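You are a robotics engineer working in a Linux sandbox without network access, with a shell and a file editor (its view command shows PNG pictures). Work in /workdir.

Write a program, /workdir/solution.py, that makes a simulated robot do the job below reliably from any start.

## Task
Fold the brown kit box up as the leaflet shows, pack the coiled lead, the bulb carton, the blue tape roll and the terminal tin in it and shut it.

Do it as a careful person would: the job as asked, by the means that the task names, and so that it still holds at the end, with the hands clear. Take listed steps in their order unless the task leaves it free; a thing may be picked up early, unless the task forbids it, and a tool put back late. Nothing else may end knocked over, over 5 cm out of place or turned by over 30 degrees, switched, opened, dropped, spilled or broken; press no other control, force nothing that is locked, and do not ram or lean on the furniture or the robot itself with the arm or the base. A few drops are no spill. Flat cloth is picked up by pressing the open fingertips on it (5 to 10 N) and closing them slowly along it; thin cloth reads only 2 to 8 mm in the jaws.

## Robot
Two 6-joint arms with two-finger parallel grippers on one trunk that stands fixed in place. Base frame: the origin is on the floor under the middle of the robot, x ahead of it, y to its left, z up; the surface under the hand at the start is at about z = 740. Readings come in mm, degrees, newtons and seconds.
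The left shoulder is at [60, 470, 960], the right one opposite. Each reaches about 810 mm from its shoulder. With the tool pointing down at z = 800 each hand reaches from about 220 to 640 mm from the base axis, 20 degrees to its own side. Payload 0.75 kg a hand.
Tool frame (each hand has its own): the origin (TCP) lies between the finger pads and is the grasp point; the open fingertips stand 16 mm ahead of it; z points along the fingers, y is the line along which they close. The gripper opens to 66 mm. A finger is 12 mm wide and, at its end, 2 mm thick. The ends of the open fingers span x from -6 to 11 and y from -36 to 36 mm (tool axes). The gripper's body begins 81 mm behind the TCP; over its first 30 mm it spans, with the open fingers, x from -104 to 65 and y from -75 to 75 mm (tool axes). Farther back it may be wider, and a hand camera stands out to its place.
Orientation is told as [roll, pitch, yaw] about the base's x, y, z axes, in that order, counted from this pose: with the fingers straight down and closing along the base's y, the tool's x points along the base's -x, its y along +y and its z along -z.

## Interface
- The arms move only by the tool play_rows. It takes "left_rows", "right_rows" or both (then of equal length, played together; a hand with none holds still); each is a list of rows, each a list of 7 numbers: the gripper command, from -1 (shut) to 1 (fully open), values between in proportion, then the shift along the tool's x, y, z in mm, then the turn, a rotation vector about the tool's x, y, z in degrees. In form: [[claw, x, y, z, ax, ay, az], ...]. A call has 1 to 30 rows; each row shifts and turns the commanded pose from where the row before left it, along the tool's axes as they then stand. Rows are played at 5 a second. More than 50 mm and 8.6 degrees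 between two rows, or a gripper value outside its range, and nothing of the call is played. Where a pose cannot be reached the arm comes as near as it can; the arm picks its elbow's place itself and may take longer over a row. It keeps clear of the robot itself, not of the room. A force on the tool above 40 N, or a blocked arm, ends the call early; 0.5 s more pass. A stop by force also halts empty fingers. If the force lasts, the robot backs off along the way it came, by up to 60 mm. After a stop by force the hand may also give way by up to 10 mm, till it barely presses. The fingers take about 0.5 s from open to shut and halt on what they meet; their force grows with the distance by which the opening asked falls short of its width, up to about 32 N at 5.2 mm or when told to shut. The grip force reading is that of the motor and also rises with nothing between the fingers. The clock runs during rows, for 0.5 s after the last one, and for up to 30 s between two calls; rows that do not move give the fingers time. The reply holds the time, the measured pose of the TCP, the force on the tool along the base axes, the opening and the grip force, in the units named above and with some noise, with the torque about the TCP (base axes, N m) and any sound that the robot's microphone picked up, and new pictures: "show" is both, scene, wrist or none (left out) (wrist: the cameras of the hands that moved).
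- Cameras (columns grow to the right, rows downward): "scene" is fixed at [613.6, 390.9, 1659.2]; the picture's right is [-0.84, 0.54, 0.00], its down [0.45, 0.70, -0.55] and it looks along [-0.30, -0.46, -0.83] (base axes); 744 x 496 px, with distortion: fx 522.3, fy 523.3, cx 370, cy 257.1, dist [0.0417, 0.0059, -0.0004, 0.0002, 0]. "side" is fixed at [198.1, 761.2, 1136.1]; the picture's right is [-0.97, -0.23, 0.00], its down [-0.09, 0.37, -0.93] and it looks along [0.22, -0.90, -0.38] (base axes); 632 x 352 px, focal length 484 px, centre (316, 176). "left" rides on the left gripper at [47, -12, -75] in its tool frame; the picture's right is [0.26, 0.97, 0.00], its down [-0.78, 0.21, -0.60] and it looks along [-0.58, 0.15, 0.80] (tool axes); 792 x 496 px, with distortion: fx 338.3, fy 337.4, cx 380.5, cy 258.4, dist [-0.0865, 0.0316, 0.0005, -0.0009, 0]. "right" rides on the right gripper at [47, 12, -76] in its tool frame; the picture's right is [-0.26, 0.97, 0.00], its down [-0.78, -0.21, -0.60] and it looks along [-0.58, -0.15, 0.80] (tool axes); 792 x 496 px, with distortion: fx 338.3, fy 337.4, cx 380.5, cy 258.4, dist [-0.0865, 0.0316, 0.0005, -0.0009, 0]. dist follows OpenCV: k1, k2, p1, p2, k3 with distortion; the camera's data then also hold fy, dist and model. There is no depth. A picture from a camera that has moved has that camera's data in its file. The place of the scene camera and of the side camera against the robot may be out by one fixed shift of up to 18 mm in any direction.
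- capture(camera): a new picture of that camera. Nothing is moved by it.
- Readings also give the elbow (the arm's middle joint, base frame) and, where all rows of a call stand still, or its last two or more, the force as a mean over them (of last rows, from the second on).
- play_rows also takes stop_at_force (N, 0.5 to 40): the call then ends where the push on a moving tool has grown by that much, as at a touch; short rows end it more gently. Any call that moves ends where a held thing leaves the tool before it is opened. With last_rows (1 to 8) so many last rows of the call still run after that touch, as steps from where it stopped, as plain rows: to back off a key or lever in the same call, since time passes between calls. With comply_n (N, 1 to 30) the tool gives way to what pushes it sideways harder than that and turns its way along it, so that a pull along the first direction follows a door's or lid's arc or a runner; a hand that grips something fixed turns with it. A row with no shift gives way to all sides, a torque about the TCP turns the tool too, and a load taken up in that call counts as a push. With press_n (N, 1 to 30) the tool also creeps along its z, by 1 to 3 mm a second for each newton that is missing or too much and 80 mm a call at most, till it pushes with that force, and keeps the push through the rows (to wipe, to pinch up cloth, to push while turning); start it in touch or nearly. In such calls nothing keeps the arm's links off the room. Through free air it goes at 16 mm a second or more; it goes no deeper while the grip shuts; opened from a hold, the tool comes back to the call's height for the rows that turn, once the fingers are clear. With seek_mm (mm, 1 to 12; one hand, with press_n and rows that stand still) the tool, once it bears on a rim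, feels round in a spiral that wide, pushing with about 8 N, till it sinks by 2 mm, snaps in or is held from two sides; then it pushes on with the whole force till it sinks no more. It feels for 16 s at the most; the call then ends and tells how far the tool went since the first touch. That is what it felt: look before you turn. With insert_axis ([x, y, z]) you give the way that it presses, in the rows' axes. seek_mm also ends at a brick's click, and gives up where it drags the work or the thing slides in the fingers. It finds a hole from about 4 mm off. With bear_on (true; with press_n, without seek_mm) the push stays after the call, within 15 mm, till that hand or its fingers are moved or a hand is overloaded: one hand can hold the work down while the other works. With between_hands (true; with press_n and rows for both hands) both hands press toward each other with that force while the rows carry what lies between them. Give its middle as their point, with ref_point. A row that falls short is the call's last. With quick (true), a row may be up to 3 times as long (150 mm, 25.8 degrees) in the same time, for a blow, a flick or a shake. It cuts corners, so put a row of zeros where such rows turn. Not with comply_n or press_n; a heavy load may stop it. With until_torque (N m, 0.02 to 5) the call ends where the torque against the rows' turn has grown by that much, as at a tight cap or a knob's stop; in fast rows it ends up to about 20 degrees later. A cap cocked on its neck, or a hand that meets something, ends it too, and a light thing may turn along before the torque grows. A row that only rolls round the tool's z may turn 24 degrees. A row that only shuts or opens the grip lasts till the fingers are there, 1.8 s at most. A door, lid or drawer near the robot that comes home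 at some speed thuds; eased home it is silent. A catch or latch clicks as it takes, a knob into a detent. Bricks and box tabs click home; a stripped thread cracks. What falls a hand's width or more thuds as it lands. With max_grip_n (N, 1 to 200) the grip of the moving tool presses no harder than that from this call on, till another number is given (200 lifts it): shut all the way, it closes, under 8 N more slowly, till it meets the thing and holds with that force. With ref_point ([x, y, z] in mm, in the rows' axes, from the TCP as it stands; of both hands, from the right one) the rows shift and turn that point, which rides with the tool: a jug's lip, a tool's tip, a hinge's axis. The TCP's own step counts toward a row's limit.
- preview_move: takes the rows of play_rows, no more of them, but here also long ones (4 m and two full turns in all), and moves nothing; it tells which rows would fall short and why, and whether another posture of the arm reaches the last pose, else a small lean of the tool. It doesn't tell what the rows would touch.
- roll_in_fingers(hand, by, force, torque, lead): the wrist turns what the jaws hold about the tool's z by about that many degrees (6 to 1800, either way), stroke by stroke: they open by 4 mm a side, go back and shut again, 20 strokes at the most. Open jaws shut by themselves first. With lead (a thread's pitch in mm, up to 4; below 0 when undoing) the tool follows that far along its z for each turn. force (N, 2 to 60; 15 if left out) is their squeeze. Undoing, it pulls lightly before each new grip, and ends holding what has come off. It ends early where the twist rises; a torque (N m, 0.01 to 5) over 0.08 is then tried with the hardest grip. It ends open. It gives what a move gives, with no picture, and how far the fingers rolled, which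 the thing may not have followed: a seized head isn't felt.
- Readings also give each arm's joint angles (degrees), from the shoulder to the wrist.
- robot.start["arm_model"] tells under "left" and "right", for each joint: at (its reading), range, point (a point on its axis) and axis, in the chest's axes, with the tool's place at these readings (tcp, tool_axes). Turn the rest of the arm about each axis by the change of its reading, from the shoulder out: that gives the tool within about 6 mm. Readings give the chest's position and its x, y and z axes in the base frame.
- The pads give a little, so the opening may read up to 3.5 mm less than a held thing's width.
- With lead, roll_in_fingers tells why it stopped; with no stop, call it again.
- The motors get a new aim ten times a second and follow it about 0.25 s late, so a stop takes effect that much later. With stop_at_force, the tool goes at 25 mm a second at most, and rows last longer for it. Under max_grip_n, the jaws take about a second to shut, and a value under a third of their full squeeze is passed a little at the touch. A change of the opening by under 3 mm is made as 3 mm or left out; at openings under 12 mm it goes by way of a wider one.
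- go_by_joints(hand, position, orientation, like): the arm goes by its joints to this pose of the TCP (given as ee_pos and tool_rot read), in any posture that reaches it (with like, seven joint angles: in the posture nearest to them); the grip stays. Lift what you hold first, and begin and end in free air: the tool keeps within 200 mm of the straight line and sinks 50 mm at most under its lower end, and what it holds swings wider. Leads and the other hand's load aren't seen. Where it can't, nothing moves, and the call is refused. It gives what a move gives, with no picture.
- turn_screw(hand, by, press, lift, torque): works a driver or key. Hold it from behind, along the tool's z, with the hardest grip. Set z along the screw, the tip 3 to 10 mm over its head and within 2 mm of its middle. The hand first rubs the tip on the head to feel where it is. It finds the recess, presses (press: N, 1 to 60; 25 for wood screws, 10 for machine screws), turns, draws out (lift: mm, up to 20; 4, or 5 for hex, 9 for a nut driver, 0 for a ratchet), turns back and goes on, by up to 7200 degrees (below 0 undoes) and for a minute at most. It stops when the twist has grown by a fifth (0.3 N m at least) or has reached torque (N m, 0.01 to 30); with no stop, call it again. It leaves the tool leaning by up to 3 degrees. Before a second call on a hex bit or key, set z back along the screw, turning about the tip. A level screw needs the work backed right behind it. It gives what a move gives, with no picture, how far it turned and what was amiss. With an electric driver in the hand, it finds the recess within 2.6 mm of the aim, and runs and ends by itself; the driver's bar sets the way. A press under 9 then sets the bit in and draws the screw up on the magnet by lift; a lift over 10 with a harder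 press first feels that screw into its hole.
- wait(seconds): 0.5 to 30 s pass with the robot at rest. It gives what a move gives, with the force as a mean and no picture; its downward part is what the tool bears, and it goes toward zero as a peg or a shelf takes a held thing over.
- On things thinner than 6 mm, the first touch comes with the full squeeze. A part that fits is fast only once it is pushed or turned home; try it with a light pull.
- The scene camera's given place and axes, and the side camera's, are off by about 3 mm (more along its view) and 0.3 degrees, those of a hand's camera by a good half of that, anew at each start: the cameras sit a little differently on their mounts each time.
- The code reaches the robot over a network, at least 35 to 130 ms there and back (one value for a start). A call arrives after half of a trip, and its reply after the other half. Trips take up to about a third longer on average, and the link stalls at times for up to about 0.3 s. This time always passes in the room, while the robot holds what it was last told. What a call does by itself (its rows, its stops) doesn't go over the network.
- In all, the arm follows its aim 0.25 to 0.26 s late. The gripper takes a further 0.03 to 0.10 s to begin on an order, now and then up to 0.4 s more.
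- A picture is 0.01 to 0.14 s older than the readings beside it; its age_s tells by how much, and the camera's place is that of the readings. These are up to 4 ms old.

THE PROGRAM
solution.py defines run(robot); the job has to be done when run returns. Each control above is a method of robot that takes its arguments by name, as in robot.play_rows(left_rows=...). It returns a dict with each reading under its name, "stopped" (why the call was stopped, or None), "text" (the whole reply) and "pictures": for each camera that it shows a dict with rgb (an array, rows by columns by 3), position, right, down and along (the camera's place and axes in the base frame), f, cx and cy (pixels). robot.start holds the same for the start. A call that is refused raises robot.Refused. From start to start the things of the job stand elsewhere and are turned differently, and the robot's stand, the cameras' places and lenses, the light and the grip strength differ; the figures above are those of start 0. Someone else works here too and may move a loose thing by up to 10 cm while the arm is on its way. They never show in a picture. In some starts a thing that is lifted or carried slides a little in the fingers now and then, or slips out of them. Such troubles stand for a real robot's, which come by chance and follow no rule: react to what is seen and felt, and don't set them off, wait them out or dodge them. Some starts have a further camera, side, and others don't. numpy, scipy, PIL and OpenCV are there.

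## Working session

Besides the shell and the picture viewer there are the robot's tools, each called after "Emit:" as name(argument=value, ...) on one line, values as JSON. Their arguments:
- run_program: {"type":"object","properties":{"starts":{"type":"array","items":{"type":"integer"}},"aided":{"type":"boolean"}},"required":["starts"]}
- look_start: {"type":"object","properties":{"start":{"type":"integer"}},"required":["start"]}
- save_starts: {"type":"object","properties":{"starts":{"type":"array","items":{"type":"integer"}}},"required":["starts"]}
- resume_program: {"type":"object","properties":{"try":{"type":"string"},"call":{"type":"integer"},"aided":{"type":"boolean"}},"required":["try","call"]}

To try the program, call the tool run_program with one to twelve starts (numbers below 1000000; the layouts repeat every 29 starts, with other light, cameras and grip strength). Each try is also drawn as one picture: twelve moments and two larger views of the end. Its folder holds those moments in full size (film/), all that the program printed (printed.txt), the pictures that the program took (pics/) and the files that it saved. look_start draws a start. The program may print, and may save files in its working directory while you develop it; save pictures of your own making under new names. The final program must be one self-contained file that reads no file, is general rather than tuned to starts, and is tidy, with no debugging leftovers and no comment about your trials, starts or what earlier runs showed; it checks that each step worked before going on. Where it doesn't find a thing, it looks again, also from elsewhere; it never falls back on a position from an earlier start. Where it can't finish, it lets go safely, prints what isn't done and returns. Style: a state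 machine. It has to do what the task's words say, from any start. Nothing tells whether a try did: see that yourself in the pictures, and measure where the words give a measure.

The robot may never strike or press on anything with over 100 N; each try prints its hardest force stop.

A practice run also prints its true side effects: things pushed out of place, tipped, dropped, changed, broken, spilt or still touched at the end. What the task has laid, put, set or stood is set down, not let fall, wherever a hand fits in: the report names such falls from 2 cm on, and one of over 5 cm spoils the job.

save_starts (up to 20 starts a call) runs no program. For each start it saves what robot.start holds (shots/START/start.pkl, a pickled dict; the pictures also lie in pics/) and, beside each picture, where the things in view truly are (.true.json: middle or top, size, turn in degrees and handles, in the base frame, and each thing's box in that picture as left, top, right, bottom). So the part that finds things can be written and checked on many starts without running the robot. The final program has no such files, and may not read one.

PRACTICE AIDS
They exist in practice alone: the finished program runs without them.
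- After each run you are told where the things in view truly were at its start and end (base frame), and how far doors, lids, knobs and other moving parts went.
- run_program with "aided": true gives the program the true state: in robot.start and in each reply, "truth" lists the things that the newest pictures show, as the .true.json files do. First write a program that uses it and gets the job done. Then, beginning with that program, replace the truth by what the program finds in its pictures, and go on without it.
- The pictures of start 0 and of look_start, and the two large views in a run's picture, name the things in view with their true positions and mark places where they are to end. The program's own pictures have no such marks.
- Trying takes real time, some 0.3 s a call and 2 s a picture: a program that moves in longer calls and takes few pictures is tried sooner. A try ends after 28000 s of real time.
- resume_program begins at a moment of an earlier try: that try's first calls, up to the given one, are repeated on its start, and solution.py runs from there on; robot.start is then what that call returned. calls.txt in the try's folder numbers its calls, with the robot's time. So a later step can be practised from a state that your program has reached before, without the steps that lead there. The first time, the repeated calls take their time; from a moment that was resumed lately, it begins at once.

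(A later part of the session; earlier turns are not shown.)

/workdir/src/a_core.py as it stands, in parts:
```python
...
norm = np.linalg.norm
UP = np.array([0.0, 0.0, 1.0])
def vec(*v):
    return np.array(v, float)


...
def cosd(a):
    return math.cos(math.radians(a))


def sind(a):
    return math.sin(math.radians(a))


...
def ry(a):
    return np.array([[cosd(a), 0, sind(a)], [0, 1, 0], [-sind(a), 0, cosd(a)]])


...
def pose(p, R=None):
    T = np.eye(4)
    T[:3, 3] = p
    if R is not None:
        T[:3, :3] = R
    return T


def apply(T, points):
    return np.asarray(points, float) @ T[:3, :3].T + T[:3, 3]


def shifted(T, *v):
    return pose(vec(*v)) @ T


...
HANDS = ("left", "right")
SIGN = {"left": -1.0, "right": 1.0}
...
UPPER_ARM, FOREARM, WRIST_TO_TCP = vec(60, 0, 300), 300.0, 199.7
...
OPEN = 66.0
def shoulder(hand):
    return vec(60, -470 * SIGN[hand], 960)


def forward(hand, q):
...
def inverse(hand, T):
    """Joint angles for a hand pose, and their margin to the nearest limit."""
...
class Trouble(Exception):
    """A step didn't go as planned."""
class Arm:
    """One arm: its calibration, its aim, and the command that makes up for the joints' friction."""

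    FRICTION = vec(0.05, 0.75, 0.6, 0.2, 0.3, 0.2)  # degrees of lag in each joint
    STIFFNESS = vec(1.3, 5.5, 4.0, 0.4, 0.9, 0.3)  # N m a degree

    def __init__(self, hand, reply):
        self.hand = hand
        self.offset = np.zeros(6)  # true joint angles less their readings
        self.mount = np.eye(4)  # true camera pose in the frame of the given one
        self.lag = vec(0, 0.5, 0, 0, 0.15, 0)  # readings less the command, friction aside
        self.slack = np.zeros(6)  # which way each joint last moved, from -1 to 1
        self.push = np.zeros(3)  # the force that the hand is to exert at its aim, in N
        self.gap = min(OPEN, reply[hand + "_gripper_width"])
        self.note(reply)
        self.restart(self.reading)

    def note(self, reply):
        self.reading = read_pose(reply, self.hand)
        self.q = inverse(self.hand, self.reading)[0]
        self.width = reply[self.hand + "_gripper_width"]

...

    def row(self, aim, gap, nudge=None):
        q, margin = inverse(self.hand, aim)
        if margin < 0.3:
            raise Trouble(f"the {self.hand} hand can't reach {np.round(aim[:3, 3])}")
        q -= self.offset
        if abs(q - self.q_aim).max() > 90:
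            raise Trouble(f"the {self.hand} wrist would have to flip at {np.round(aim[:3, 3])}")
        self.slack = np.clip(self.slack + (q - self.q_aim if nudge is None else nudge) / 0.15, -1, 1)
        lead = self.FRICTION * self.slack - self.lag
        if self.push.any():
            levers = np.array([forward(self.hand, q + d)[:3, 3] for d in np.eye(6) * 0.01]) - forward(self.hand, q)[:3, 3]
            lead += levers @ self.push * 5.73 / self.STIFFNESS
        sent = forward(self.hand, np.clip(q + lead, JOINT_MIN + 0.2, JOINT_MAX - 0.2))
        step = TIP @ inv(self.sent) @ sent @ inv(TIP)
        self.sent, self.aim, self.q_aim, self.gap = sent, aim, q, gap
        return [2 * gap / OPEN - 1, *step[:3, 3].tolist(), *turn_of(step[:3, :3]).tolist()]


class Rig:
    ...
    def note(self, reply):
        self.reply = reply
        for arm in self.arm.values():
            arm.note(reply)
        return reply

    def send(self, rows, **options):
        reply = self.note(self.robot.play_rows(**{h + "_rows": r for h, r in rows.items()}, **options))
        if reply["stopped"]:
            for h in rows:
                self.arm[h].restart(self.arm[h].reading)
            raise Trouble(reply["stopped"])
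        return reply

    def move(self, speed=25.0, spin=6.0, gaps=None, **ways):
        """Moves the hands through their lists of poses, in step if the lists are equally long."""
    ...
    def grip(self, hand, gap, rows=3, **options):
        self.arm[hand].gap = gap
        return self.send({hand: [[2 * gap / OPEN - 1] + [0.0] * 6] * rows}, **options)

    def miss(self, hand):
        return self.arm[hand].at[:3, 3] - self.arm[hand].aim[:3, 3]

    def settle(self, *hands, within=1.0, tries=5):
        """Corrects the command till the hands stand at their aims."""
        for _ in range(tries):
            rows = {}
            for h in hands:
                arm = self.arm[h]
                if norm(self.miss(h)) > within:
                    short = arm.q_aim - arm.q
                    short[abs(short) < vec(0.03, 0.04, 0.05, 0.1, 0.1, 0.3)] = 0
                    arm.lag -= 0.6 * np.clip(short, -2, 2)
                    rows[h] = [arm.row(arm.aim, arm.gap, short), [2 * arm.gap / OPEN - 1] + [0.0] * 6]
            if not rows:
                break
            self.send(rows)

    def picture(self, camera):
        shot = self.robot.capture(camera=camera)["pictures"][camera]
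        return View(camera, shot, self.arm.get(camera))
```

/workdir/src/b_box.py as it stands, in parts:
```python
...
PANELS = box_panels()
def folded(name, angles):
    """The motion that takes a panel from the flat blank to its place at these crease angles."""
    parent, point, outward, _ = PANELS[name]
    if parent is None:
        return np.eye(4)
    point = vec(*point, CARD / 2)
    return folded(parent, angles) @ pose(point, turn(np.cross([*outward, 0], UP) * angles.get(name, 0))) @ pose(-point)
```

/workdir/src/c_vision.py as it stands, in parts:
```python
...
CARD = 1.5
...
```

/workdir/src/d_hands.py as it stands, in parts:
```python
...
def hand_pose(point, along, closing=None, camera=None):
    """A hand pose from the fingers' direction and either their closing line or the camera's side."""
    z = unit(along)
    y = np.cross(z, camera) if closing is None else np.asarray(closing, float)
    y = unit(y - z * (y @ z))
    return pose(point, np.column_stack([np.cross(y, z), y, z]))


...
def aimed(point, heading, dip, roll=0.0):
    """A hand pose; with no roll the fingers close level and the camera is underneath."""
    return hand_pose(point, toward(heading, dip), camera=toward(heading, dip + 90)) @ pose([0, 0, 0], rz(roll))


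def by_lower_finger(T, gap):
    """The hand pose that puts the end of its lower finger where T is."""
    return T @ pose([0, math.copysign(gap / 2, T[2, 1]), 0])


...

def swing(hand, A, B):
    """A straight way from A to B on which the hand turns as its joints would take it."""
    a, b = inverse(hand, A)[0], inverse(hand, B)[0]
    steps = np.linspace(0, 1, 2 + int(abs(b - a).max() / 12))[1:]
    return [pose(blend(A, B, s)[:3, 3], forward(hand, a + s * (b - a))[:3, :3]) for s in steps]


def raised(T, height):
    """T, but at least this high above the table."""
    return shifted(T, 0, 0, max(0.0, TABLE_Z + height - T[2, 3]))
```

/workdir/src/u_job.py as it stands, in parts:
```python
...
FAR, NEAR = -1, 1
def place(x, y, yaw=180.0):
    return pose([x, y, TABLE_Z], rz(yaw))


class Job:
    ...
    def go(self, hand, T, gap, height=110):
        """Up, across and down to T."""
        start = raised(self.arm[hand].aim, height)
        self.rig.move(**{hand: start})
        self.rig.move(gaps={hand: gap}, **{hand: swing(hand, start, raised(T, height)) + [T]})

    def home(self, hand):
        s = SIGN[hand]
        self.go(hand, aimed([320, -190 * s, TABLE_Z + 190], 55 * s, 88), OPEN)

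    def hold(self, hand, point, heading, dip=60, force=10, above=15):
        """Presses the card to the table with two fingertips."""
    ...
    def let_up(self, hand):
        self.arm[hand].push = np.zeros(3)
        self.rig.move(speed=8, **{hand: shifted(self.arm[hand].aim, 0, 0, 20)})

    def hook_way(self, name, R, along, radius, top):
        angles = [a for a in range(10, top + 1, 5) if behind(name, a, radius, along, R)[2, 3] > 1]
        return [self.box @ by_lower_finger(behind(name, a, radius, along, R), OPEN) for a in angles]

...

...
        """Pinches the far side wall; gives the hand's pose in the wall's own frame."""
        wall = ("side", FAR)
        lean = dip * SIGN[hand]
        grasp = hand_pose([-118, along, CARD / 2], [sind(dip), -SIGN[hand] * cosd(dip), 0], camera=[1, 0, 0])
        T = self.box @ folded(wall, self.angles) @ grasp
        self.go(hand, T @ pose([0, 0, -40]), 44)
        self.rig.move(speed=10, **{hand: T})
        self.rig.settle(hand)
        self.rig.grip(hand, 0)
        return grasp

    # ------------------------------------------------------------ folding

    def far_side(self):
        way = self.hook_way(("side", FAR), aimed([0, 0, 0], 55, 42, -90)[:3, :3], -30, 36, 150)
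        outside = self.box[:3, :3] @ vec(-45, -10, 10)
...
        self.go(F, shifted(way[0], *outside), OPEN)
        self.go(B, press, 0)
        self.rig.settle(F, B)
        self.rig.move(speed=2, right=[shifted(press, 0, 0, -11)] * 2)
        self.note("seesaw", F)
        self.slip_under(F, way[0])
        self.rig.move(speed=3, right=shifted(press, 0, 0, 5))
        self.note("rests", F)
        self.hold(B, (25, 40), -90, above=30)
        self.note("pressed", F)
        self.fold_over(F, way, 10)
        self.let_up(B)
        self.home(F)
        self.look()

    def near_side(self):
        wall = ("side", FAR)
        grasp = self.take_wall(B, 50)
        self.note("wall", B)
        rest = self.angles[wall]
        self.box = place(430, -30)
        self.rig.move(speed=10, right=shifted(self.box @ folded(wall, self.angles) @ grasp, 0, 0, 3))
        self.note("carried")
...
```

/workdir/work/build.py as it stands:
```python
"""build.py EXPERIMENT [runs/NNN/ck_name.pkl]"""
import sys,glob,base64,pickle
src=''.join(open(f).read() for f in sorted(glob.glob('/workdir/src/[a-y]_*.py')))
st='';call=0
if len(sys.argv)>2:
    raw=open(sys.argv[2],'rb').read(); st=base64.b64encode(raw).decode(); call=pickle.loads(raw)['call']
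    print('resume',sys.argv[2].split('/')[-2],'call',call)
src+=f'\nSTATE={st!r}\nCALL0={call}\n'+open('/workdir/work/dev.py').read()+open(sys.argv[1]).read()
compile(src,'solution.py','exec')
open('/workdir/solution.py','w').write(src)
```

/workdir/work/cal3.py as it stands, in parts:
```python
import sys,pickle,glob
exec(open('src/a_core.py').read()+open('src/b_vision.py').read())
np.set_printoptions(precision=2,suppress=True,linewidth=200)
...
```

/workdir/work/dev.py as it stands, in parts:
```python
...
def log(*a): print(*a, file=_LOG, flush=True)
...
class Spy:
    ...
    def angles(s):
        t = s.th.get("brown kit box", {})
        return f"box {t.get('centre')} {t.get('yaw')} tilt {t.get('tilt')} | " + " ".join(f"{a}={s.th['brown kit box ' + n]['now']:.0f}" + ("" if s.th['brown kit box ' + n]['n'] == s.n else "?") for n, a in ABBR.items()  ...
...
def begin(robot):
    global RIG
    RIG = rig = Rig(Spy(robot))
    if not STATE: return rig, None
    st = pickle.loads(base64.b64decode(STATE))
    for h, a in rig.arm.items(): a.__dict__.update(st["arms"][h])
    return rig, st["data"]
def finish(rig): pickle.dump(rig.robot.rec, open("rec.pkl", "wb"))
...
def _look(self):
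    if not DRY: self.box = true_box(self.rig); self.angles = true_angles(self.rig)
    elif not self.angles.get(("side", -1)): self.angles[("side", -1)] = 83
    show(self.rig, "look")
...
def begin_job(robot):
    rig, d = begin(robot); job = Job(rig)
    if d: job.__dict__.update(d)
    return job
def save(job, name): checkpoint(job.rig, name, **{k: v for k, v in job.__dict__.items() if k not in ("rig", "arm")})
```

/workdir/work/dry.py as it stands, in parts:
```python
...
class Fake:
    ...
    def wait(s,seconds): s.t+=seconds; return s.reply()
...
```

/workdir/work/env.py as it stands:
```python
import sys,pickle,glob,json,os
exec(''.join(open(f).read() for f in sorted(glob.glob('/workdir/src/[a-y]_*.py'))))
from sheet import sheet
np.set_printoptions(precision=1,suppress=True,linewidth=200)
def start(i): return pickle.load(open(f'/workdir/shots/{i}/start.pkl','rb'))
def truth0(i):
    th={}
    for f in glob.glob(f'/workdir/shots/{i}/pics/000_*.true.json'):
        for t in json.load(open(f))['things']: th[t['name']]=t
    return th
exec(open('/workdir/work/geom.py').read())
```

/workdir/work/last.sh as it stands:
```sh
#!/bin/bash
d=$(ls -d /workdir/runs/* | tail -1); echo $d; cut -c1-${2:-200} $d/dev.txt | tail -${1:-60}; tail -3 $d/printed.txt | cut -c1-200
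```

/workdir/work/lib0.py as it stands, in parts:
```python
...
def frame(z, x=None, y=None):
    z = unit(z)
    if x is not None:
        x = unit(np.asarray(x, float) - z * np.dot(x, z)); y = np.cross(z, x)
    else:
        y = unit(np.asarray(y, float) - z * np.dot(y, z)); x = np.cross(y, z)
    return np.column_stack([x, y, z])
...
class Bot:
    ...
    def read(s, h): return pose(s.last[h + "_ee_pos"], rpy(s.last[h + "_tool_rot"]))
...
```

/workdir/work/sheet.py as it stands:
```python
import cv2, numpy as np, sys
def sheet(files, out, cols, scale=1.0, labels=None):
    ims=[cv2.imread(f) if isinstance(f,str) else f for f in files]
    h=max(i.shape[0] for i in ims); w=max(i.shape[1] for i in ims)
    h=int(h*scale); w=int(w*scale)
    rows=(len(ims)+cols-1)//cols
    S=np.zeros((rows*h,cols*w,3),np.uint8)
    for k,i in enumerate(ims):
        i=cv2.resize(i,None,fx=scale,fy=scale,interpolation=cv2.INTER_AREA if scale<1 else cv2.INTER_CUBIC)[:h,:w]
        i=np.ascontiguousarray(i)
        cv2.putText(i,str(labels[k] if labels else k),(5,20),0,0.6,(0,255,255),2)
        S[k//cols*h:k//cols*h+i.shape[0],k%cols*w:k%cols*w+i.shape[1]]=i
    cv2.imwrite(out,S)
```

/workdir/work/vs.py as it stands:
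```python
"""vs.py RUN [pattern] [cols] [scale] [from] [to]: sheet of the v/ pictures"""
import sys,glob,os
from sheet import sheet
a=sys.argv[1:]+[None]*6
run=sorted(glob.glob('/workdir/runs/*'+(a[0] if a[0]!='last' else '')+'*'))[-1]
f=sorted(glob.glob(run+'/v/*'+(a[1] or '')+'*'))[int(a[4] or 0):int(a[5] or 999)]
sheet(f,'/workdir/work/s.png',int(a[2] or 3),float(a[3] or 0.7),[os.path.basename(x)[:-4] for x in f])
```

```bash
cd /workdir; python3 - <<'EOF'
s=open('src/d_hands.py').read()
i=s.index('def by_lower_finger'); j=s.index('def swing')
s=s[:i]+'''def outer_finger(name, T):
    """Which finger (its sign along the hand's y) is outside or under a panel; T is in the box's frame."""
    return math.copysign(1, T[:3, 1] @ vec(*PANELS[name][2], -1))


def by_outer_finger(name, point, R):
    """The pose of the open hand whose outer finger ends at this point."""
    return pose(point, R) @ pose([0, -outer_finger(name, R) * OPEN / 2, 0])


def panel_point(name, along, out, up):
    """A point given from a panel's crease: along it, outward and upward."""
    _, crease, outward, _ = PANELS[name]
    return vec(*crease, 0) + along * np.abs([outward[1], outward[0], 0]) + out * vec(*outward, 0) + up * UP


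def depth_of(name):
    _, crease, outward, outline = PANELS[name]
    return ((np.array(outline) - crease) @ outward).max()


def behind(name, angle, radius, along, R):
    """The hand pose at which the outer finger bears on a panel's outer face or on its edge."""
    outward = vec(*PANELS[name][2], 0)
    u, n = outward * cosd(angle) + UP * sind(angle), UP * cosd(angle) - outward * sind(angle)
    finger = np.array([(x + dx * s, outer_finger(name, R) * (y + dy * s), -s) for s in range(80)
                       for x, dx in ((-6, -0.37), (4, 0.26)) for y, dy in ((0, 0), (1.5, 0.43))]) @ R.T
    clear = (finger @ n)[radius + finger @ u <= depth_of(name)].max() + CARD / 2
    return by_outer_finger(name, panel_point(name, along, 0, CARD / 2) + radius * u - clear * n, R)


'''+s[j:]
open('src/d_hands.py','w').write(s)
s=open('src/u_job.py').read()
i=s.index('    def hook_way')
s=s[:i]+'''    def take_wall(self, hand, along, dip=46):
        """Pinches the far side wall; gives the hand's pose in the wall's own frame."""
        wall = ("side", FAR)
        grasp = hand_pose([-118, along, CARD / 2], [sind(dip), -SIGN[hand] * cosd(dip), 0], camera=[1, 0, 0])
        T = self.box @ folded(wall, self.angles) @ grasp
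        self.go(hand, T @ pose([0, 0, -40]), 44)
        self.rig.move(speed=10, **{hand: T})
        self.rig.settle(hand)
        self.rig.grip(hand, 0)
        return grasp

    def straddle(self, hand, name, along, heading, roll, angle):
        """Gets the open fingers round the edge of a panel that is off the table."""
        grasp = aimed(panel_point(name, along, depth_of(name) - 24, CARD / 2), heading, 0, roll)
        R = (folded(name, {name: angle}) @ grasp)[:3, :3]
        outside, under = (self.box @ by_outer_finger(name, panel_point(name, along, depth_of(name) + out, 5), R)
                          for out in (12, -11))
        self.go(hand, shifted(outside, 0, 0, 12), OPEN, 130)
        self.rig.settle(hand, within=1.5)
        self.note("outside", hand)
        self.rig.move(speed=5, **{hand: [outside, under]})
        self.note("under", hand)
        return grasp

    def pinch(self, hand, T):
        self.rig.grip(hand, 34, 2)
        self.rig.move(speed=3, gaps={hand: 14}, **{hand: T})
        self.rig.grip(hand, 0)
        self.note("pinched", hand)

    def crank(self, hand, name, grasp, start, end=100):
        self.rig.move(speed=8, **{hand: [self.box @ folded(name, {name: a}) @ grasp for a in np.linspace(start, end, 8)]})
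        self.note("cranked")
        self.rig.robot.wait(seconds=2)
        self.rig.move(speed=8, **{hand: [self.box @ folded(name, {name: a}) @ grasp for a in np.linspace(end, 75, 4)]})
        self.rig.grip(hand, OPEN)
        self.rig.move(speed=12, **{hand: self.arm[hand].aim @ pose([0, 0, -45])})

    def overfold(self, hand, name, along, R, top, seconds):
        start = round(self.angles[name]) - 14
        way = [self.box @ behind(name, a, depth_of(name) - 12, along, R) for a in np.linspace(start, top, 16)]
        self.go(hand, raised(way[0], 10), OPEN)
        self.rig.settle(hand, within=2)
        self.rig.move(speed=8, **{hand: way[1:]})
        self.note("folded")
        self.rig.robot.wait(seconds=seconds)
        self.note("held")
        self.rig.move(speed=10, **{hand: way[:4:-1] + [shifted(way[5], 0, 0, 40)]})

    # ------------------------------------------------------------ folding

    def far_side(self):
        name = ("side", FAR)
        press = self.box @ aimed([103, 60, 8], -45, 60, 90)
        self.go(B, press, 0)
        self.rig.settle(B)
        self.rig.move(speed=2, right=[shifted(press, 0, 0, -10)] * 2)
        self.note("seesaw", F)
        grasp = self.straddle(F, name, -30, 45, -90, 58)
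        self.pinch(F, self.box @ folded(name, {name: 58}) @ grasp)
        self.rig.move(speed=5, right=shifted(press, 0, 0, 15))
        self.home(B)
        self.box = place(360, 0)
        self.rig.move(speed=6, left=self.box @ folded(name, {name: 58}) @ grasp)
        self.crank(F, name, grasp, 58)
        self.home(F)
        self.look()

    def overfold_side(self, s):
        self.hold(B, (-20 * s, 40), -90)
        self.overfold(F, ("side", s), -45, aimed([0, 0, 0], 90, 55)[:3, :3], 148, 10)
        self.let_up(B)
        self.home(F)
        self.home(B)
        self.look()

    def near_side(self):
        wall, name = ("side", FAR), ("side", NEAR)
        on_wall = self.take_wall(B, 50)
        self.note("wall", B)
        rest = self.angles[wall]
        self.box = place(440, 0)
        level = self.box @ folded(wall, {wall: rest}) @ on_wall
        self.rig.move(speed=10, right=shifted(level, 0, 0, 2))
        self.rig.move(speed=8, right=shifted(self.box @ folded(wall, {wall: rest - 14}) @ on_wall, 0, 0, 35))
        self.note("lifted", F, "side")
        grasp = self.straddle(F, name, -30, 178, 90, 57)
        self.rig.move(speed=5, right=level)
        self.pinch(F, self.box @ folded(name, {name: 57}) @ grasp)
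        self.rig.grip(B, 44)
        self.home(B)
        self.crank(F, name, grasp, 57)
        self.home(F)
        self.look()
'''
open('src/u_job.py','w').write(s)
s=open('work/dev.py').read()
s=s.replace('''    elif not self.angles.get(("side", -1)): self.angles[("side", -1)] = 83''','''    else: self.angles = {k: 83 if k == ("side", -1) else 55 for k in [("side", -1), ("side", 1), ("wing", 1), ("wing", -1), "flap"]}''')
open('work/dev.py','w').write(s)
EOF
cat > work/e14.py <<'EOF'
def run(robot):
    job = begin_job(robot)
    job.rig.move(left=job.arm[F].aim @ pose([0, 0, -40]))
    job.home(F)
    try:
        job.far_side(); save(job, "far1")
        job.overfold_side(FAR); save(job, "far2")
        job.near_side(); save(job, "near1")
        job.overfold_side(NEAR); save(job, "near2")
    except Trouble as e: log("TROUBLE", e)
    finish(job.rig)
EOF
python3 work/build.py work/e14.py runs/012_start5/ck_ready.pkl; ALL=1 W=30 python3 work/dry.py /workdir/runs/012_start5/ck_ready.pkl 2>&1 | cut -c1-150 | tail -32 | paste -sd' '
```

```text
resume 012_start5 call 50
[62] seesaw: box [314.0, 10.0, [70] outside: box [314.0, 10.0 [72] under: box [314.0, 10.0,  [76] pinched: box [314.0, 10.0 [81] cranked: box [314.0, 10.0 [87] look: box [314.0, 10.0, 7 CHECKPOINT far1 87 [104] folded: box [314.0, 10.0 [105] held: box [314.0, 10.0,  [111] look: box [314.0, 10.0,  CHECKPOINT far2 111 [121] wall: box [314.0, 10.0,  TROUBLE the right hand can't r 
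```

```bash
cd /workdir; sed -i 's/place(440, 0)/place(438, -25)/; s/self.straddle(F, name, -30, 178, 90, 57)/self.straddle(F, name, -50, 175, 90, 57)/; s/self.take_wall(B, 50)/self.take_wall(B, 55)/; s/rest - 14}) @ on_wall, 0, 0, 35/rest - 9}) @ on_wall, 0, 0, 50/' src/u_job.py
cat > work/d.sh <<'EOF'
#!/bin/bash
# d.sh EXP CK : build and dry-run
cd /workdir; python3 work/build.py work/$1.py $2; ALL=1 W=200 python3 work/dry.py ${2:+/workdir/$2} 2>&1 | sed -E 's/^(\[[0-9]+\] [^:]*):.*/\1/' | cut -c1-150 | tail -${3:-70} | paste -sd' '
EOF
chmod +x work/d.sh; work/d.sh e14 runs/012_start5/ck_ready.pkl
```

```text
resume 012_start5 call 50
[62] seesaw [70] outside [72] under [76] pinched [81] cranked [87] look CHECKPOINT far1 87 [104] folded [105] held [111] look CHECKPOINT far2 111 [121] wall [125] lifted [133] outside [135] under [140] pinched [144] cranked [150] look CHECKPOINT near1 150 [167] folded [168] held [174] look CHECKPOINT near2 174 
```

Emit:
resume_program(try="012_start5", call=50, aided=true)

```text
start 5: the program ran to its end; ended at 121 s after 22 calls; force stops 0; side effects: kit box right side is still touched; kit box left side is still touched; picture: runs/019_start5/film.png
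truly, at the start (base frame, mm): brown kit box middle [413.0, 9.0, 741.0], turned 179.0 degrees; coiled lead middle [277.0, 240.0, 750.0], turned 178.0 degrees; brown kit box inside top [413.0, 8.0, 742.0], turned 179.0 degrees; bulb carton middle [526.0, 295.0, 754.0], turned -119.0 degrees; blue tape roll middle [604.0, 184.0, 749.0], turned 116.0 degrees; terminal tin middle [328.0, -432.0, 750.0], turned 172.0 degrees; brown kit box right back ear middle [299.0, -101.0, 741.0], turned to 0.0 degrees (shut 90.0, open 0.0); brown kit box back wall middle [411.0, -103.0, 741.0], turned to -0.0 degrees (shut 90.0, open 0.0); brown kit box inner wall middle [416.0, 179.0, 741.0], turned to -0.0 degrees (shut 90.0, open 0.0); brown kit box right side middle [300.0, 11.0, 741.0], turned to -0.0 degrees (shut 90.0, open 0.0); brown kit box right lid wing middle [306.0, -212.0, 741.0], turned to 0.0 degrees (shut 90.0, open 0.0); brown kit box wall top middle [415.0, 150.0, 741.0], turned to -0.0 degrees (shut 90.0, open 0.0); brown kit box lid middle [409.0, -210.0, 741.0], turned to 0.0 degrees (shut 90.0, open 0.0); brown kit box front wall middle [415.0, 121.0, 741.0], turned to -0.0 degrees (shut 90.0, open 0.0); brown kit box left front ear middle [527.0, 119.0, 741.0], turned to -0.0 degrees (shut 90.0, open 0.0); brown kit box left back ear middle [524.0, -104.0, 741.0], turned to 0.0 degrees (shut 90.0, open 0.0)
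truly, at the end (base frame, mm): brown kit box middle [310.0, 9.0, 751.0], turned -176.0 degrees; coiled lead middle [277.0, 240.0, 750.0], turned 178.0 degrees; brown kit box inside top [309.0, 8.0, 752.0], turned -176.0 degrees; bulb carton middle [526.0, 295.0, 754.0], turned -119.0 degrees; blue tape roll middle [604.0, 184.0, 749.0], turned 116.0 degrees; terminal tin middle [328.0, -432.0, 750.0], turned 172.0 degrees; brown kit box left side middle [417.0, 17.0, 777.0], turned to 25.1 degrees (shut 90.0, open 0.0); brown kit box right side middle [198.0, 1.0, 735.0], turned to -2.0 degrees (shut 90.0, open 0.0); brown kit box right back ear middle [207.0, -111.0, 736.0], turned to 0.0 degrees (shut 90.0, open 0.0); brown kit box left front ear middle [408.0, 129.0, 776.0], turned to 0.0 degrees (shut 90.0, open 0.0); brown kit box back wall middle [318.0, -103.0, 752.0], turned to 0.0 degrees (shut 90.0, open 0.0); brown kit box front wall middle [301.0, 121.0, 750.0], turned to 0.1 degrees (shut 90.0, open 0.0); brown kit box left back ear middle [425.0, -94.0, 778.0], turned to 0.0 degrees (shut 90.0, open 0.0); brown kit box wall top middle [299.0, 150.0, 750.0], turned to 0.1 degrees (shut 90.0, open 0.0); brown kit box right lid wing middle [224.0, -221.0, 739.0], turned to 0.1 degrees (shut 90.0, open 0.0); brown kit box right front ear middle [190.0, 112.0, 734.0], turned to 0.1 degrees (shut 90.0, open 0.0)
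truly, parts that move: brown kit box right back ear turns from 90 (shut) to 0 (open) degrees: 0 at the start, 0 to 0 on the way, 0 at the end; brown kit box back wall turns from 90 (shut) to 0 (open) degrees: -0 at the start, -0 to -0 on the way, 0 at the end; brown kit box inner wall turns from 90 (shut) to 0 (open) degrees: -0 at the start, -0 to -0 on the way, 0 at the end; brown kit box right side turns from 90 (shut) to 0 (open) degrees: -0 at the start, -2 to -0 on the way, -2 at the end; brown kit box right lid wing turns from 90 (shut) to 0 (open) degrees: 0 at the start, 0 to 0.1 on the way, 0.1 at the end; brown kit box wall top turns from 90 (shut) to 0 (open) degrees: -0 at the start, -0 to 0.1 on the way, 0.1 at the end; brown kit box lid turns from 90 (shut) to 0 (open) degrees: 0 at the start, 0 to 0 on the way, -0 at the end; brown kit box front wall turns from 90 (shut) to 0 (open) degrees: -0 at the start, -0 to 0.1 on the way, 0.1 at the end
```

```bash
cd /workdir; work/last.sh; cd work; python3 vs.py last "" 4 0.5
```

```text
/workdir/runs/019_start5
[62] seesaw: box [314.0, 11.0, 749.0] -177.0 tilt 6 | RS=-1 RFE=0 WT=0 RW=0
       L at [ -16.  -182.9  187.8] miss [-0.6 -3.5 -2.2] F [ 4.1 -4.3 -0.3] w 66.0 R at [99.1 56.2  0.5] miss [-3.9 -3.8  2.5] F [-1.9 -5.6  5.7] w 0.0
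[68] outside: box [314.0, 12.0, 750.0] -177.0 tilt 7 | RS=-1 RFE=0 WT=0 RW=0
       L at [-121.1  -29.6   33.3] miss [ 0.8  0.4 -1.2] F [11.2 -5.9 -6.3] w 66.0 R at [99.1 55.3  0.4] miss [-3.9 -4.7  2.4] F [-1.9 -3.6  5.3] w 0.0
[70] under: box [313.0, 12.0, 751.0] -177.0 tilt 7 | RS=-1 RFE=0? WT=0 RW=0
       L at [-96.3 -31.3  21.3] miss [ 2.5 -1.3 -1.2] F [ 9.6 -6.3 -6.2] w 66.0 R at [99.1 55.1  0.3] miss [-3.9 -4.9  2.3] F [-2.  -3.1  5.5] w 0.0
   STOPPED 72 stopped in row 1 (left hand): the held thing left the tool; the commanded pose is now the measured one
TROUBLE stopped in row 1 (left hand): the held thing left the tool; the commanded pose is now the measured one
```

View /workdir/work/s.png

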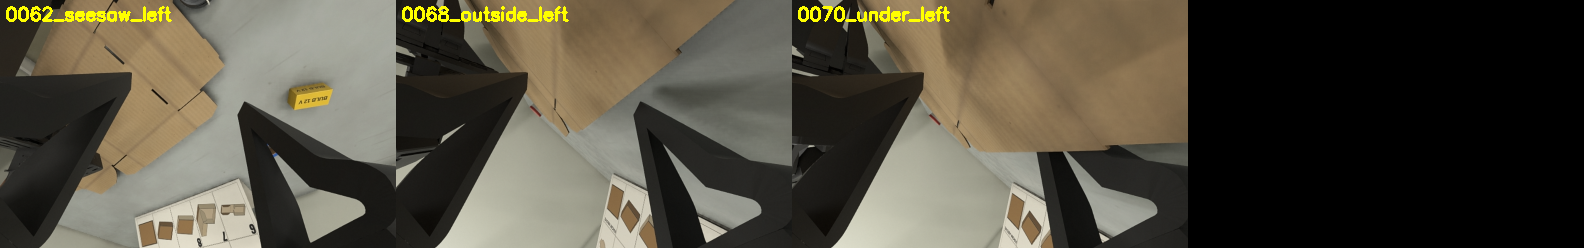

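```bash
cd /workdir; cut -c1-230 runs/013_start5/dev.txt | sed 's/L at.*R at/R at/' | head -12; python3 - <<'EOF'
import pickle,numpy as np
np.set_printoptions(precision=1,suppress=True,linewidth=200)
for n,k,kw,r in pickle.load(open('runs/019_start5/rec.pkl','rb'))[3:11]:
    print(n,k,[ (h,len(v)) for h,v in kw.items() if 'rows' in h],r.get('right_ee_pos'),r.get('right_joint angles'),r.get('right_contact_force'))
    if n==61: print(r['text'][:300])
EOF
```

```text
[59] z2: box [314.0, 10.0, 741.0] -177.0 tilt 0 | RFE=0 WT=0 RW=0
       R at [100.4  56.4   4.1] miss [-2.6 -3.6  2.1] F [-2.9 -3.7  3.2] w 0.0
[62] z0: box [314.0, 10.0, 741.0] -177.0 tilt 0 | RFE=0 WT=0 RW=0
       R at [100.3  56.9   2.7] miss [-2.7 -3.1  2.7] F [-2.6 -4.8  3.3] w 0.0
[65] z-2: box [314.0, 10.0, 745.0] -177.0 tilt 3 | RS=-1 RFE=0 WT=0 RW=0
       R at [100.3  56.5   1.5] miss [-2.7 -3.5  3.5] F [-3.7 -4.1  5.8] w 0.0
[68] z-4: box [312.0, 10.0, 756.0] -177.0 tilt 11 | RS=-1 RFE=0 WT=0 RW=0
       R at [100.3  56.4  -0.8] miss [-2.7 -3.6  3.2] F [-2.6 -3.9  5.3] w 0.0
[71] z-6: box [309.0, 11.0, 766.0] -177.0 tilt 19 | RS=-1 RFE=0 WT=0 RW=0
       R at [100.3  56.1  -2.8] miss [-2.7 -3.9  3.2] F [-3.2 -5.6  5.5] w 0.0
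CHECKPOINT up 71
54 play_rows [('right_rows', 5)] [251.2, -60.2, 866.4] [54.2, 23.7, 0.0, 99.5, 31.0, 55.3, -2.3] [-0.1, 0.2, -4.6]
55 play_rows [('right_rows', 7)] [224.7, -60.5, 762.7] [54.8, 36.7, 0.0, 103.3, 44.5, 46.3, -25.1] [-2.7, -5.1, 2.8]
56 play_rows [('right_rows', 2)] [225.8, -57.9, 764.4] [54.8, 36.8, 0.0, 103.0, 45.0, 46.3, -25.6] [1.6, 2.6, -4.0]
57 play_rows [('right_rows', 2)] [223.7, -61.6, 764.2] [54.8, 36.4, 0.0, 103.7, 44.7, 46.3, -25.3] [3.8, 5.9, -4.7]
58 play_rows [('right_rows', 2)] [227.0, -57.7, 766.9] [54.8, 36.4, 0.0, 102.9, 44.4, 46.4, -25.2] [-2.4, -2.6, -1.5]
59 play_rows [('right_rows', 2)] [222.3, -62.0, 763.7] [54.8, 36.4, 0.0, 103.9, 45.1, 46.4, -25.8] [1.2, 1.9, 3.1]
60 play_rows [('right_rows', 2)] [226.6, -57.4, 765.0] [54.8, 36.7, 0.0, 102.8, 44.6, 46.5, -25.1] [-2.6, -3.3, 3.0]
61 play_rows [('right_rows', 6)] [227.8, -55.5, 757.2] [54.8, 38.1, 0.0, 102.1, 45.1, 45.9, -25.7] [-1.9, -5.6, 5.7]
time_s: 103.0
left_ee_pos: [323.2, 189.8, 944.4]
left_tool_rot: [0.9, -1.8, -57.0]
left_contact_force: [4.1, -4.3, -0.3]
left_moment: [0.07, 0.1, 0.02]
left_gripper_width: 66.0
left_finger_force: 0.1
left_joint angles: [47.1, 7.3, 0.0, 103.3, -0.7, 67.5, -9.6]
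left_elbow: [126.0, 398.8, 1250.0]
righ
```

```bash
cd /workdir; cat > work/e15.py <<'EOF'
def run(robot):
    rig, d = begin(robot); rng = np.random.default_rng(1); out = []
    for a in rig.arm.values(): a.FRICTION = np.zeros(6); a.lag = np.zeros(6)
    for k in range(26):
        while True:
            P = [rng.uniform(260, 500), rng.uniform(150, 380), rng.uniform(850, 950)]
            hd, dip, roll = rng.uniform(-130, -20), rng.uniform(40, 90), rng.uniform(-100, 100)
            T = {"left": aimed(P, hd, dip, roll), "right": aimed([P[0], -P[1], P[2]], -hd, dip, -roll)}
            q, m = inverse("left", T["left"])
            if m > 12 and q[4] > 25 and abs(q[3]) < 120 and apply(T["left"], [0, 0, -216])[0] > 220: break
        rig.move(**{h: swing(h, rig.arm[h].aim, T[h]) for h in HANDS})
        for s in (1, -1):
            rig.move(speed=12, spin=3, **{h: forward(h, q + s * vec(1, 1.5, 1.5, 2, 2, 2)) for h in HANDS}) if s == -1 else (rig.move(**{h: forward(h, q - vec(1, 1.5, 1.5, 2, 2, 2)) for h in HANDS}), rig.move(speed=12, spin=3, **{h: forward(h, q + vec(1, 1.5, 1.5, 2, 2, 2)) for h in HANDS}))
            out += [(h, k, s, a.q_aim, a.q) for h, a in rig.arm.items()]
    pickle.dump(out, open("fr.pkl", "wb"))
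EOF
work/d.sh e15
```

```text
(no output)
```

Emit:
run_program(starts=[5,10], aided=true)

```text
start 5: the program ran to its end; ended at 215 s after 106 calls; force stops 0; side effects: none; picture: runs/020_start5/film.png
truly, at the start (base frame, mm): brown kit box middle [413.0, 9.0, 741.0], turned 179.0 degrees; coiled lead middle [277.0, 240.0, 750.0], turned 178.0 degrees; brown kit box inside top [413.0, 8.0, 742.0], turned 179.0 degrees; bulb carton middle [526.0, 295.0, 754.0], turned -119.0 degrees; blue tape roll middle [604.0, 184.0, 749.0], turned 116.0 degrees; terminal tin middle [328.0, -432.0, 750.0], turned 172.0 degrees; brown kit box right back ear middle [299.0, -101.0, 741.0], turned to 0.0 degrees (shut 90.0, open 0.0); brown kit box back wall middle [411.0, -103.0, 741.0], turned to -0.0 degrees (shut 90.0, open 0.0); brown kit box inner wall middle [416.0, 179.0, 741.0], turned to -0.0 degrees (shut 90.0, open 0.0); brown kit box right side middle [300.0, 11.0, 741.0], turned to -0.0 degrees (shut 90.0, open 0.0); brown kit box right lid wing middle [306.0, -212.0, 741.0], turned to 0.0 degrees (shut 90.0, open 0.0); brown kit box wall top middle [415.0, 150.0, 741.0], turned to -0.0 degrees (shut 90.0, open 0.0); brown kit box lid middle [409.0, -210.0, 741.0], turned to 0.0 degrees (shut 90.0, open 0.0); brown kit box front wall middle [415.0, 121.0, 741.0], turned to -0.0 degrees (shut 90.0, open 0.0); brown kit box left front ear middle [527.0, 119.0, 741.0], turned to -0.0 degrees (shut 90.0, open 0.0); brown kit box left back ear middle [524.0, -104.0, 741.0], turned to 0.0 degrees (shut 90.0, open 0.0)
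truly, at the end (base frame, mm): brown kit box middle [413.0, 9.0, 741.0], turned 179.0 degrees; coiled lead middle [277.0, 240.0, 750.0], turned 178.0 degrees; brown kit box inside top [413.0, 8.0, 742.0], turned 179.0 degrees; bulb carton middle [526.0, 295.0, 754.0], turned -119.0 degrees; blue tape roll middle [604.0, 184.0, 749.0], turned 116.0 degrees; terminal tin middle [328.0, -432.0, 750.0], turned 172.0 degrees; brown kit box right lid wing middle [306.0, -212.0, 741.0], turned to 0.0 degrees (shut 90.0, open 0.0); brown kit box inner wall middle [416.0, 179.0, 741.0], turned to -0.0 degrees (shut 90.0, open 0.0); brown kit box right front ear middle [302.0, 123.0, 741.0], turned to -0.0 degrees (shut 90.0, open 0.0); brown kit box wall top middle [415.0, 150.0, 741.0], turned to -0.0 degrees (shut 90.0, open 0.0); brown kit box lid middle [409.0, -210.0, 741.0], turned to 0.0 degrees (shut 90.0, open 0.0); brown kit box front wall middle [415.0, 121.0, 741.0], turned to -0.0 degrees (shut 90.0, open 0.0); brown kit box right back ear middle [299.0, -101.0, 741.0], turned to 0.0 degrees (shut 90.0, open 0.0); brown kit box back wall middle [411.0, -103.0, 741.0], turned to -0.0 degrees (shut 90.0, open 0.0); brown kit box lid flap middle [408.0, -314.0, 741.0], turned to 0.0 degrees (shut 90.0, open 0.0); brown kit box right side middle [300.0, 11.0, 741.0], turned to -0.0 degrees (shut 90.0, open 0.0)
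truly, parts that move: brown kit box right back ear turns from 90 (shut) to 0 (open) degrees: 0 at the start, 0 to 0 on the way, 0 at the end; brown kit box back wall turns from 90 (shut) to 0 (open) degrees: -0 at the start, -0 to -0 on the way, -0 at the end; brown kit box inner wall turns from 90 (shut) to 0 (open) degrees: -0 at the start, -0 to -0 on the way, -0 at the end; brown kit box right side turns from 90 (shut) to 0 (open) degrees: -0 at the start, -0 to -0 on the way, -0 at the end; brown kit box right lid wing turns from 90 (shut) to 0 (open) degrees: 0 at the start, 0 to 0 on the way, 0 at the end; brown kit box wall top turns from 90 (shut) to 0 (open) degrees: -0 at the start, -0 to -0 on the way, -0 at the end; brown kit box lid turns from 90 (shut) to 0 (open) degrees: 0 at the start, 0 to 0 on the way, 0 at the end; brown kit box front wall turns from 90 (shut) to 0 (open) degrees: -0 at the start, -0 to -0 on the way, -0 at the end

start 10: the program ran to its end; ended at 212 s after 106 calls; force stops 0; side effects: none; picture: runs/020_start10/film.png
truly, at the start (base frame, mm): brown kit box middle [428.0, -61.0, 741.0], turned 176.0 degrees; coiled lead middle [399.0, 213.0, 750.0], turned -59.0 degrees; brown kit box inside top [427.0, -62.0, 742.0], turned 176.0 degrees; bulb carton middle [580.0, 147.0, 754.0], turned -100.0 degrees; blue tape roll middle [526.0, 322.0, 749.0], turned -30.0 degrees; terminal tin middle [455.0, -482.0, 750.0], turned -160.0 degrees; brown kit box inner wall middle [441.0, 109.0, 741.0], turned to -0.0 degrees (shut 90.0, open 0.0); brown kit box wall top middle [439.0, 80.0, 741.0], turned to -0.0 degrees (shut 90.0, open 0.0); brown kit box front wall middle [436.0, 51.0, 741.0], turned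 to -0.0 degrees (shut 90.0, open 0.0); brown kit box right front ear middle [324.0, 60.0, 741.0], turned to -0.0 degrees (shut 90.0, open 0.0); brown kit box right back ear middle [307.0, -163.0, 741.0], turned to 0.0 degrees (shut 90.0, open 0.0); brown kit box right side middle [315.0, -52.0, 741.0], turned to -0.0 degrees (shut 90.0, open 0.0); brown kit box left front ear middle [548.0, 42.0, 741.0], turned to -0.0 degrees (shut 90.0, open 0.0); brown kit box back wall middle [419.0, -172.0, 741.0], turned to -0.0 degrees (shut 90.0, open 0.0); brown kit box right lid wing middle [308.0, -275.0, 741.0], turned to 0.0 degrees (shut 90.0, open 0.0); brown kit box lid middle [411.0, -279.0, 741.0], turned to 0.0 degrees (shut 90.0, open 0.0)
truly, at the end (base frame, mm): brown kit box middle [428.0, -61.0, 741.0], turned 176.0 degrees; coiled lead middle [399.0, 213.0, 750.0], turned -59.0 degrees; brown kit box inside top [427.0, -62.0, 742.0], turned 176.0 degrees; bulb carton middle [580.0, 147.0, 754.0], turned -100.0 degrees; blue tape roll middle [526.0, 322.0, 749.0], turned -30.0 degrees; terminal tin middle [455.0, -482.0, 750.0], turned -160.0 degrees; brown kit box right back ear middle [307.0, -163.0, 741.0], turned to 0.0 degrees (shut 90.0, open 0.0); brown kit box back wall middle [419.0, -172.0, 741.0], turned to -0.0 degrees (shut 90.0, open 0.0); brown kit box right lid wing middle [308.0, -275.0, 741.0], turned to 0.0 degrees (shut 90.0, open 0.0); brown kit box inner wall middle [441.0, 109.0, 741.0], turned to -0.0 degrees (shut 90.0, open 0.0); brown kit box lid middle [411.0, -279.0, 741.0], turned to 0.0 degrees (shut 90.0, open 0.0); brown kit box right front ear middle [324.0, 60.0, 741.0], turned to -0.0 degrees (shut 90.0, open 0.0); brown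 kit box wall top middle [439.0, 80.0, 741.0], turned to -0.0 degrees (shut 90.0, open 0.0); brown kit box right side middle [315.0, -52.0, 741.0], turned to -0.0 degrees (shut 90.0, open 0.0); brown kit box front wall middle [436.0, 51.0, 741.0], turned to -0.0 degrees (shut 90.0, open 0.0); brown kit box left back ear middle [531.0, -180.0, 741.0], turned to 0.0 degrees (shut 90.0, open 0.0)
truly, parts that move: brown kit box inner wall turns from 90 (shut) to 0 (open) degrees: -0 at the start, -0 to -0 on the way, -0 at the end; brown kit box wall top turns from 90 (shut) to 0 (open) degrees: -0 at the start, -0 to -0 on the way, -0 at the end; brown kit box front wall turns from 90 (shut) to 0 (open) degrees: -0 at the start, -0 to -0 on the way, -0 at the end; brown kit box right front ear turns from 90 (shut) to 0 (open) degrees: -0 at the start, -0 to -0 on the way, -0 at the end; brown kit box right back ear turns from 90 (shut) to 0 (open) degrees: 0 at the start, 0 to 0 on the way, 0 at the end; brown kit box right side turns from 90 (shut) to 0 (open) degrees: -0 at the start, -0 to -0 on the way, -0 at the end; brown kit box left front ear turns from 90 (shut) to 0 (open) degrees: -0 at the start, -0 to -0 on the way, -0 at the end; brown kit box back wall turns from 90 (shut) to 0 (open) degrees: -0 at the start, -0 to -0 on the way, -0 at the end
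```

```bash
cd /workdir/work; cat > fr2.py <<'EOF'
from env import *
np.set_printoptions(precision=3)
def levers(hand,q):
    """height change of elbow, wrist and hand centre per radian of each joint, in m"""
    def h(q):
        T=forward(hand,q); return np.array([(ry(q[1])@UPPER_ARM)[2], apply(T,[0,0,-216])[2], apply(T,[0,0,-110])[2], apply(T,[-30,0,-110])[2]])
    return np.array([(h(q+d*0.01)-h(q))*5.73 for d in np.eye(6)])
for run in ('020_start5','020_start10'):
    D=pickle.load(open(f'../runs/{run}/fr.pkl','rb'))
    for h in HANDS:
        up=[(a,b) for hh,k,s,a,b in D if hh==h and s==1]; dn=[(a,b) for hh,k,s,a,b in D if hh==h and s==-1]
        eu=np.array([b-a for a,b in up]); ed=np.array([b-a for a,b in dn]); Q=np.array([a for a,b in up])
        fr=(ed-eu)/2; lag=(ed+eu)/2; L=np.array([levers(h,q) for q in Q])
        print(run,h,'fric',fr.mean(0),'sd',fr.std(0),'\n    lag',lag.mean(0),lag.std(0))
        for j in (1,2,3,4):
            g=L[:,j,2]
            A=np.column_stack([np.ones(len(g)),abs(g)]); c=np.linalg.lstsq(A,fr[:,j],rcond=None)[0]
            A2=np.column_stack([np.ones(len(g)),g]); c2=np.linalg.lstsq(A2,lag[:,j],rcond=None)[0]
            print('      j',j,'g',g.min().round(2),g.max().round(2),'fric',c,(fr[:,j]-A@c).std().round(3),'lag',c2,(lag[:,j]-A2@c2).std().round(3))
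EOF
python3 fr2.py
```

```text
020_start5 left fric [0.151 0.677 0.463 0.211 0.264 0.123] sd [0.109 0.172 0.153 0.101 0.155 0.158] 
    lag [ 0.023  0.245 -0.088 -0.068  0.038  0.035] [0.111 0.24  0.217 0.392 0.18  0.319]
      j 1 g -0.49 -0.24 fric [-0.032  1.892] 0.108 lag [-0.631 -2.336] 0.174
      j 2 g -0.3 -0.19 fric [ 0.837 -1.444] 0.148 lag [-0.435 -1.338] 0.214
      j 3 g 0.0 0.06 fric [0.196 0.594] 0.101 lag [-0.265  7.788] 0.368
      j 4 g -0.03 0.05 fric [ 0.328 -3.74 ] 0.149 lag [0.009 4.229] 0.16
020_start5 right fric [0.097 0.656 0.353 0.236 0.246 0.098] sd [0.058 0.179 0.183 0.109 0.143 0.141] 
    lag [-0.056  0.196  0.096  0.501  0.059 -0.331] [0.164 0.229 0.192 0.337 0.221 0.353]
      j 1 g -0.49 -0.24 fric [-0.028  1.827] 0.123 lag [-0.376 -1.526] 0.202
      j 2 g -0.3 -0.19 fric [ 0.745 -1.515] 0.179 lag [-0.173 -1.042] 0.19
      j 3 g 0.0 0.06 fric [ 0.26  -0.962] 0.107 lag [0.302 7.899] 0.308
      j 4 g -0.03 0.05 fric [ 0.298 -3.059] 0.139 lag [0.012 6.734] 0.179
020_start10 left fric [0.14  0.613 0.417 0.194 0.282 0.135] sd [0.1   0.194 0.203 0.118 0.148 0.194] 
    lag [-0.031  0.289  0.011  0.203 -0.068 -0.132] [0.111 0.215 0.217 0.405 0.243 0.36 ]
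      j 1 g -0.49 -0.24 fric [-0.177  2.106] 0.124 lag [-0.375 -1.772] 0.174
      j 2 g -0.3 -0.19 fric [ 0.618 -0.778] 0.202 lag [-0.289 -1.156] 0.215
      j 3 g 0.0 0.06 fric [ 0.216 -0.88 ] 0.117 lag [-0.017  8.707] 0.376
      j 4 g -0.03 0.05 fric [ 0.318 -2.087] 0.146 lag [-0.118  7.243] 0.199
020_start10 right fric [0.061 0.719 0.381 0.226 0.296 0.039] sd [0.124 0.169 0.193 0.165 0.111 0.235] 
    lag [-0.01   0.343  0.098  0.627  0.067 -0.327] [0.149 0.279 0.171 0.291 0.204 0.256]
      j 1 g -0.49 -0.24 fric [0.098 1.656] 0.122 lag [-0.471 -2.171] 0.233
      j 2 g -0.3 -0.19 fric [ 1.229 -3.276] 0.172 lag [-0.603 -2.709] 0.155
      j 3 g 0.0 0.06 fric [0.205 0.815] 0.164 lag [0.547 3.171] 0.286
      j 4 g -0.03 0.05 fric [ 0.325 -1.742] 0.109 lag [0.021 6.645] 0.159
```

```bash
cd /workdir; python3 - <<'EOF'
s=open('src/a_core.py').read()
s=s.replace('''    FRICTION = vec(0.05, 0.75, 0.6, 0.2, 0.3, 0.2)  # degrees of lag in each joint
''','')
s=s.replace('''        self.lag = vec(0, 0.5, 0, 0, 0.15, 0)  # readings less the command, friction aside
''','''        self.trim = np.zeros(6)  # what settling has added to the command
''')
i=s.index('    def row(self, aim'); j=s.index('        if self.push.any()')
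s=s[:i]+'''    def friction_and_sag(self, q):
        """In degrees for each joint; at the shoulder both grow with the hand's lever."""
        lever = norm((apply(forward(self.hand, q), [0, 0, -110]) - shoulder(self.hand))[:2]) / 1000
        return vec(0.1, 1.85 * lever, 0.42, 0.2, 0.27, 0.1), vec(0, 1.9 * lever - 0.43, 0.03, 0, 0.1, 0)

    def correct(self):
        """Shifts the command by what each joint is short, taking up its play first."""
        short = np.clip(self.q_aim - self.q, -1.5, 1.5)
        short[abs(short) < vec(0.04, 0.05, 0.06, 0.12, 0.12, 0.3)] = 0
        friction = self.friction_and_sag(self.q_aim)[0]
        step = short + np.sign(short) * friction * (short * self.slack < 0) * abs(self.slack)
        slack = np.clip(self.slack + step / friction, -1, 1)
        self.trim += step - friction * (slack - self.slack)
        self.slack = slack

    def row(self, aim, gap):
        q, margin = inverse(self.hand, aim)
        q -= self.offset
        if margin < 0.3 or abs(q - self.q_aim).max() > 90:
            raise Trouble(f"the {self.hand} hand can't reach {np.round(aim[:3, 3])}")
        self.slack = np.clip(self.slack + (q - self.q_aim) / 0.15, -1, 1)
        self.trim *= math.exp(-abs(q - self.q_aim).max() / 60)
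        friction, sag = self.friction_and_sag(q)
        lead = friction * self.slack - sag + self.trim
'''+s[j:]
i=s.index('    def settle('); j=s.index('    def picture')
s=s[:i]+'''    def settle(self, *hands, within=1.2, tries=6):
        """Corrects the command till the hands stand at their aims."""
        for _ in range(tries):
            off = [self.arm[h] for h in hands if norm(self.miss(h)) > within]
            if not off:
                break
            for arm in off:
                arm.correct()
            self.send({arm.hand: [arm.row(arm.aim, arm.gap)] for arm in off})

'''+s[j:]
open('src/a_core.py','w').write(s)
s=open('work/dev.py').read()
s=s.replace('''a.__dict__.update(st["arms"][h])''','''a.__dict__.update(st["arms"][h]); a.__dict__.pop("lag", 0)''')
open('work/dev.py','w').write(s)
s=open('src/u_job.py').read()
s=s.replace('''        self.rig.grip(hand, 34, 2)
        self.rig.move(speed=3, gaps={hand: 14}, **{hand: T})
        self.rig.grip(hand, 0)
        self.note("pinched", hand)
''','''        self.rig.move(speed=3, **{hand: T})
        self.rig.grip(hand, 0, 4)
        self.note("pinched", hand)
''')
s=s.replace('''        self.rig.move(speed=2, right=[shifted(press, 0, 0, -10)] * 2)
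''','''        self.rig.move(speed=2, right=shifted(press, 0, 0, -10))
        self.rig.settle(B)
''')
open('src/u_job.py','w').write(s)
EOF
work/d.sh e14 runs/012_start5/ck_ready.pkl 3
```

```text
resume 012_start5 call 50
[177] look CHECKPOINT near2 177 
```

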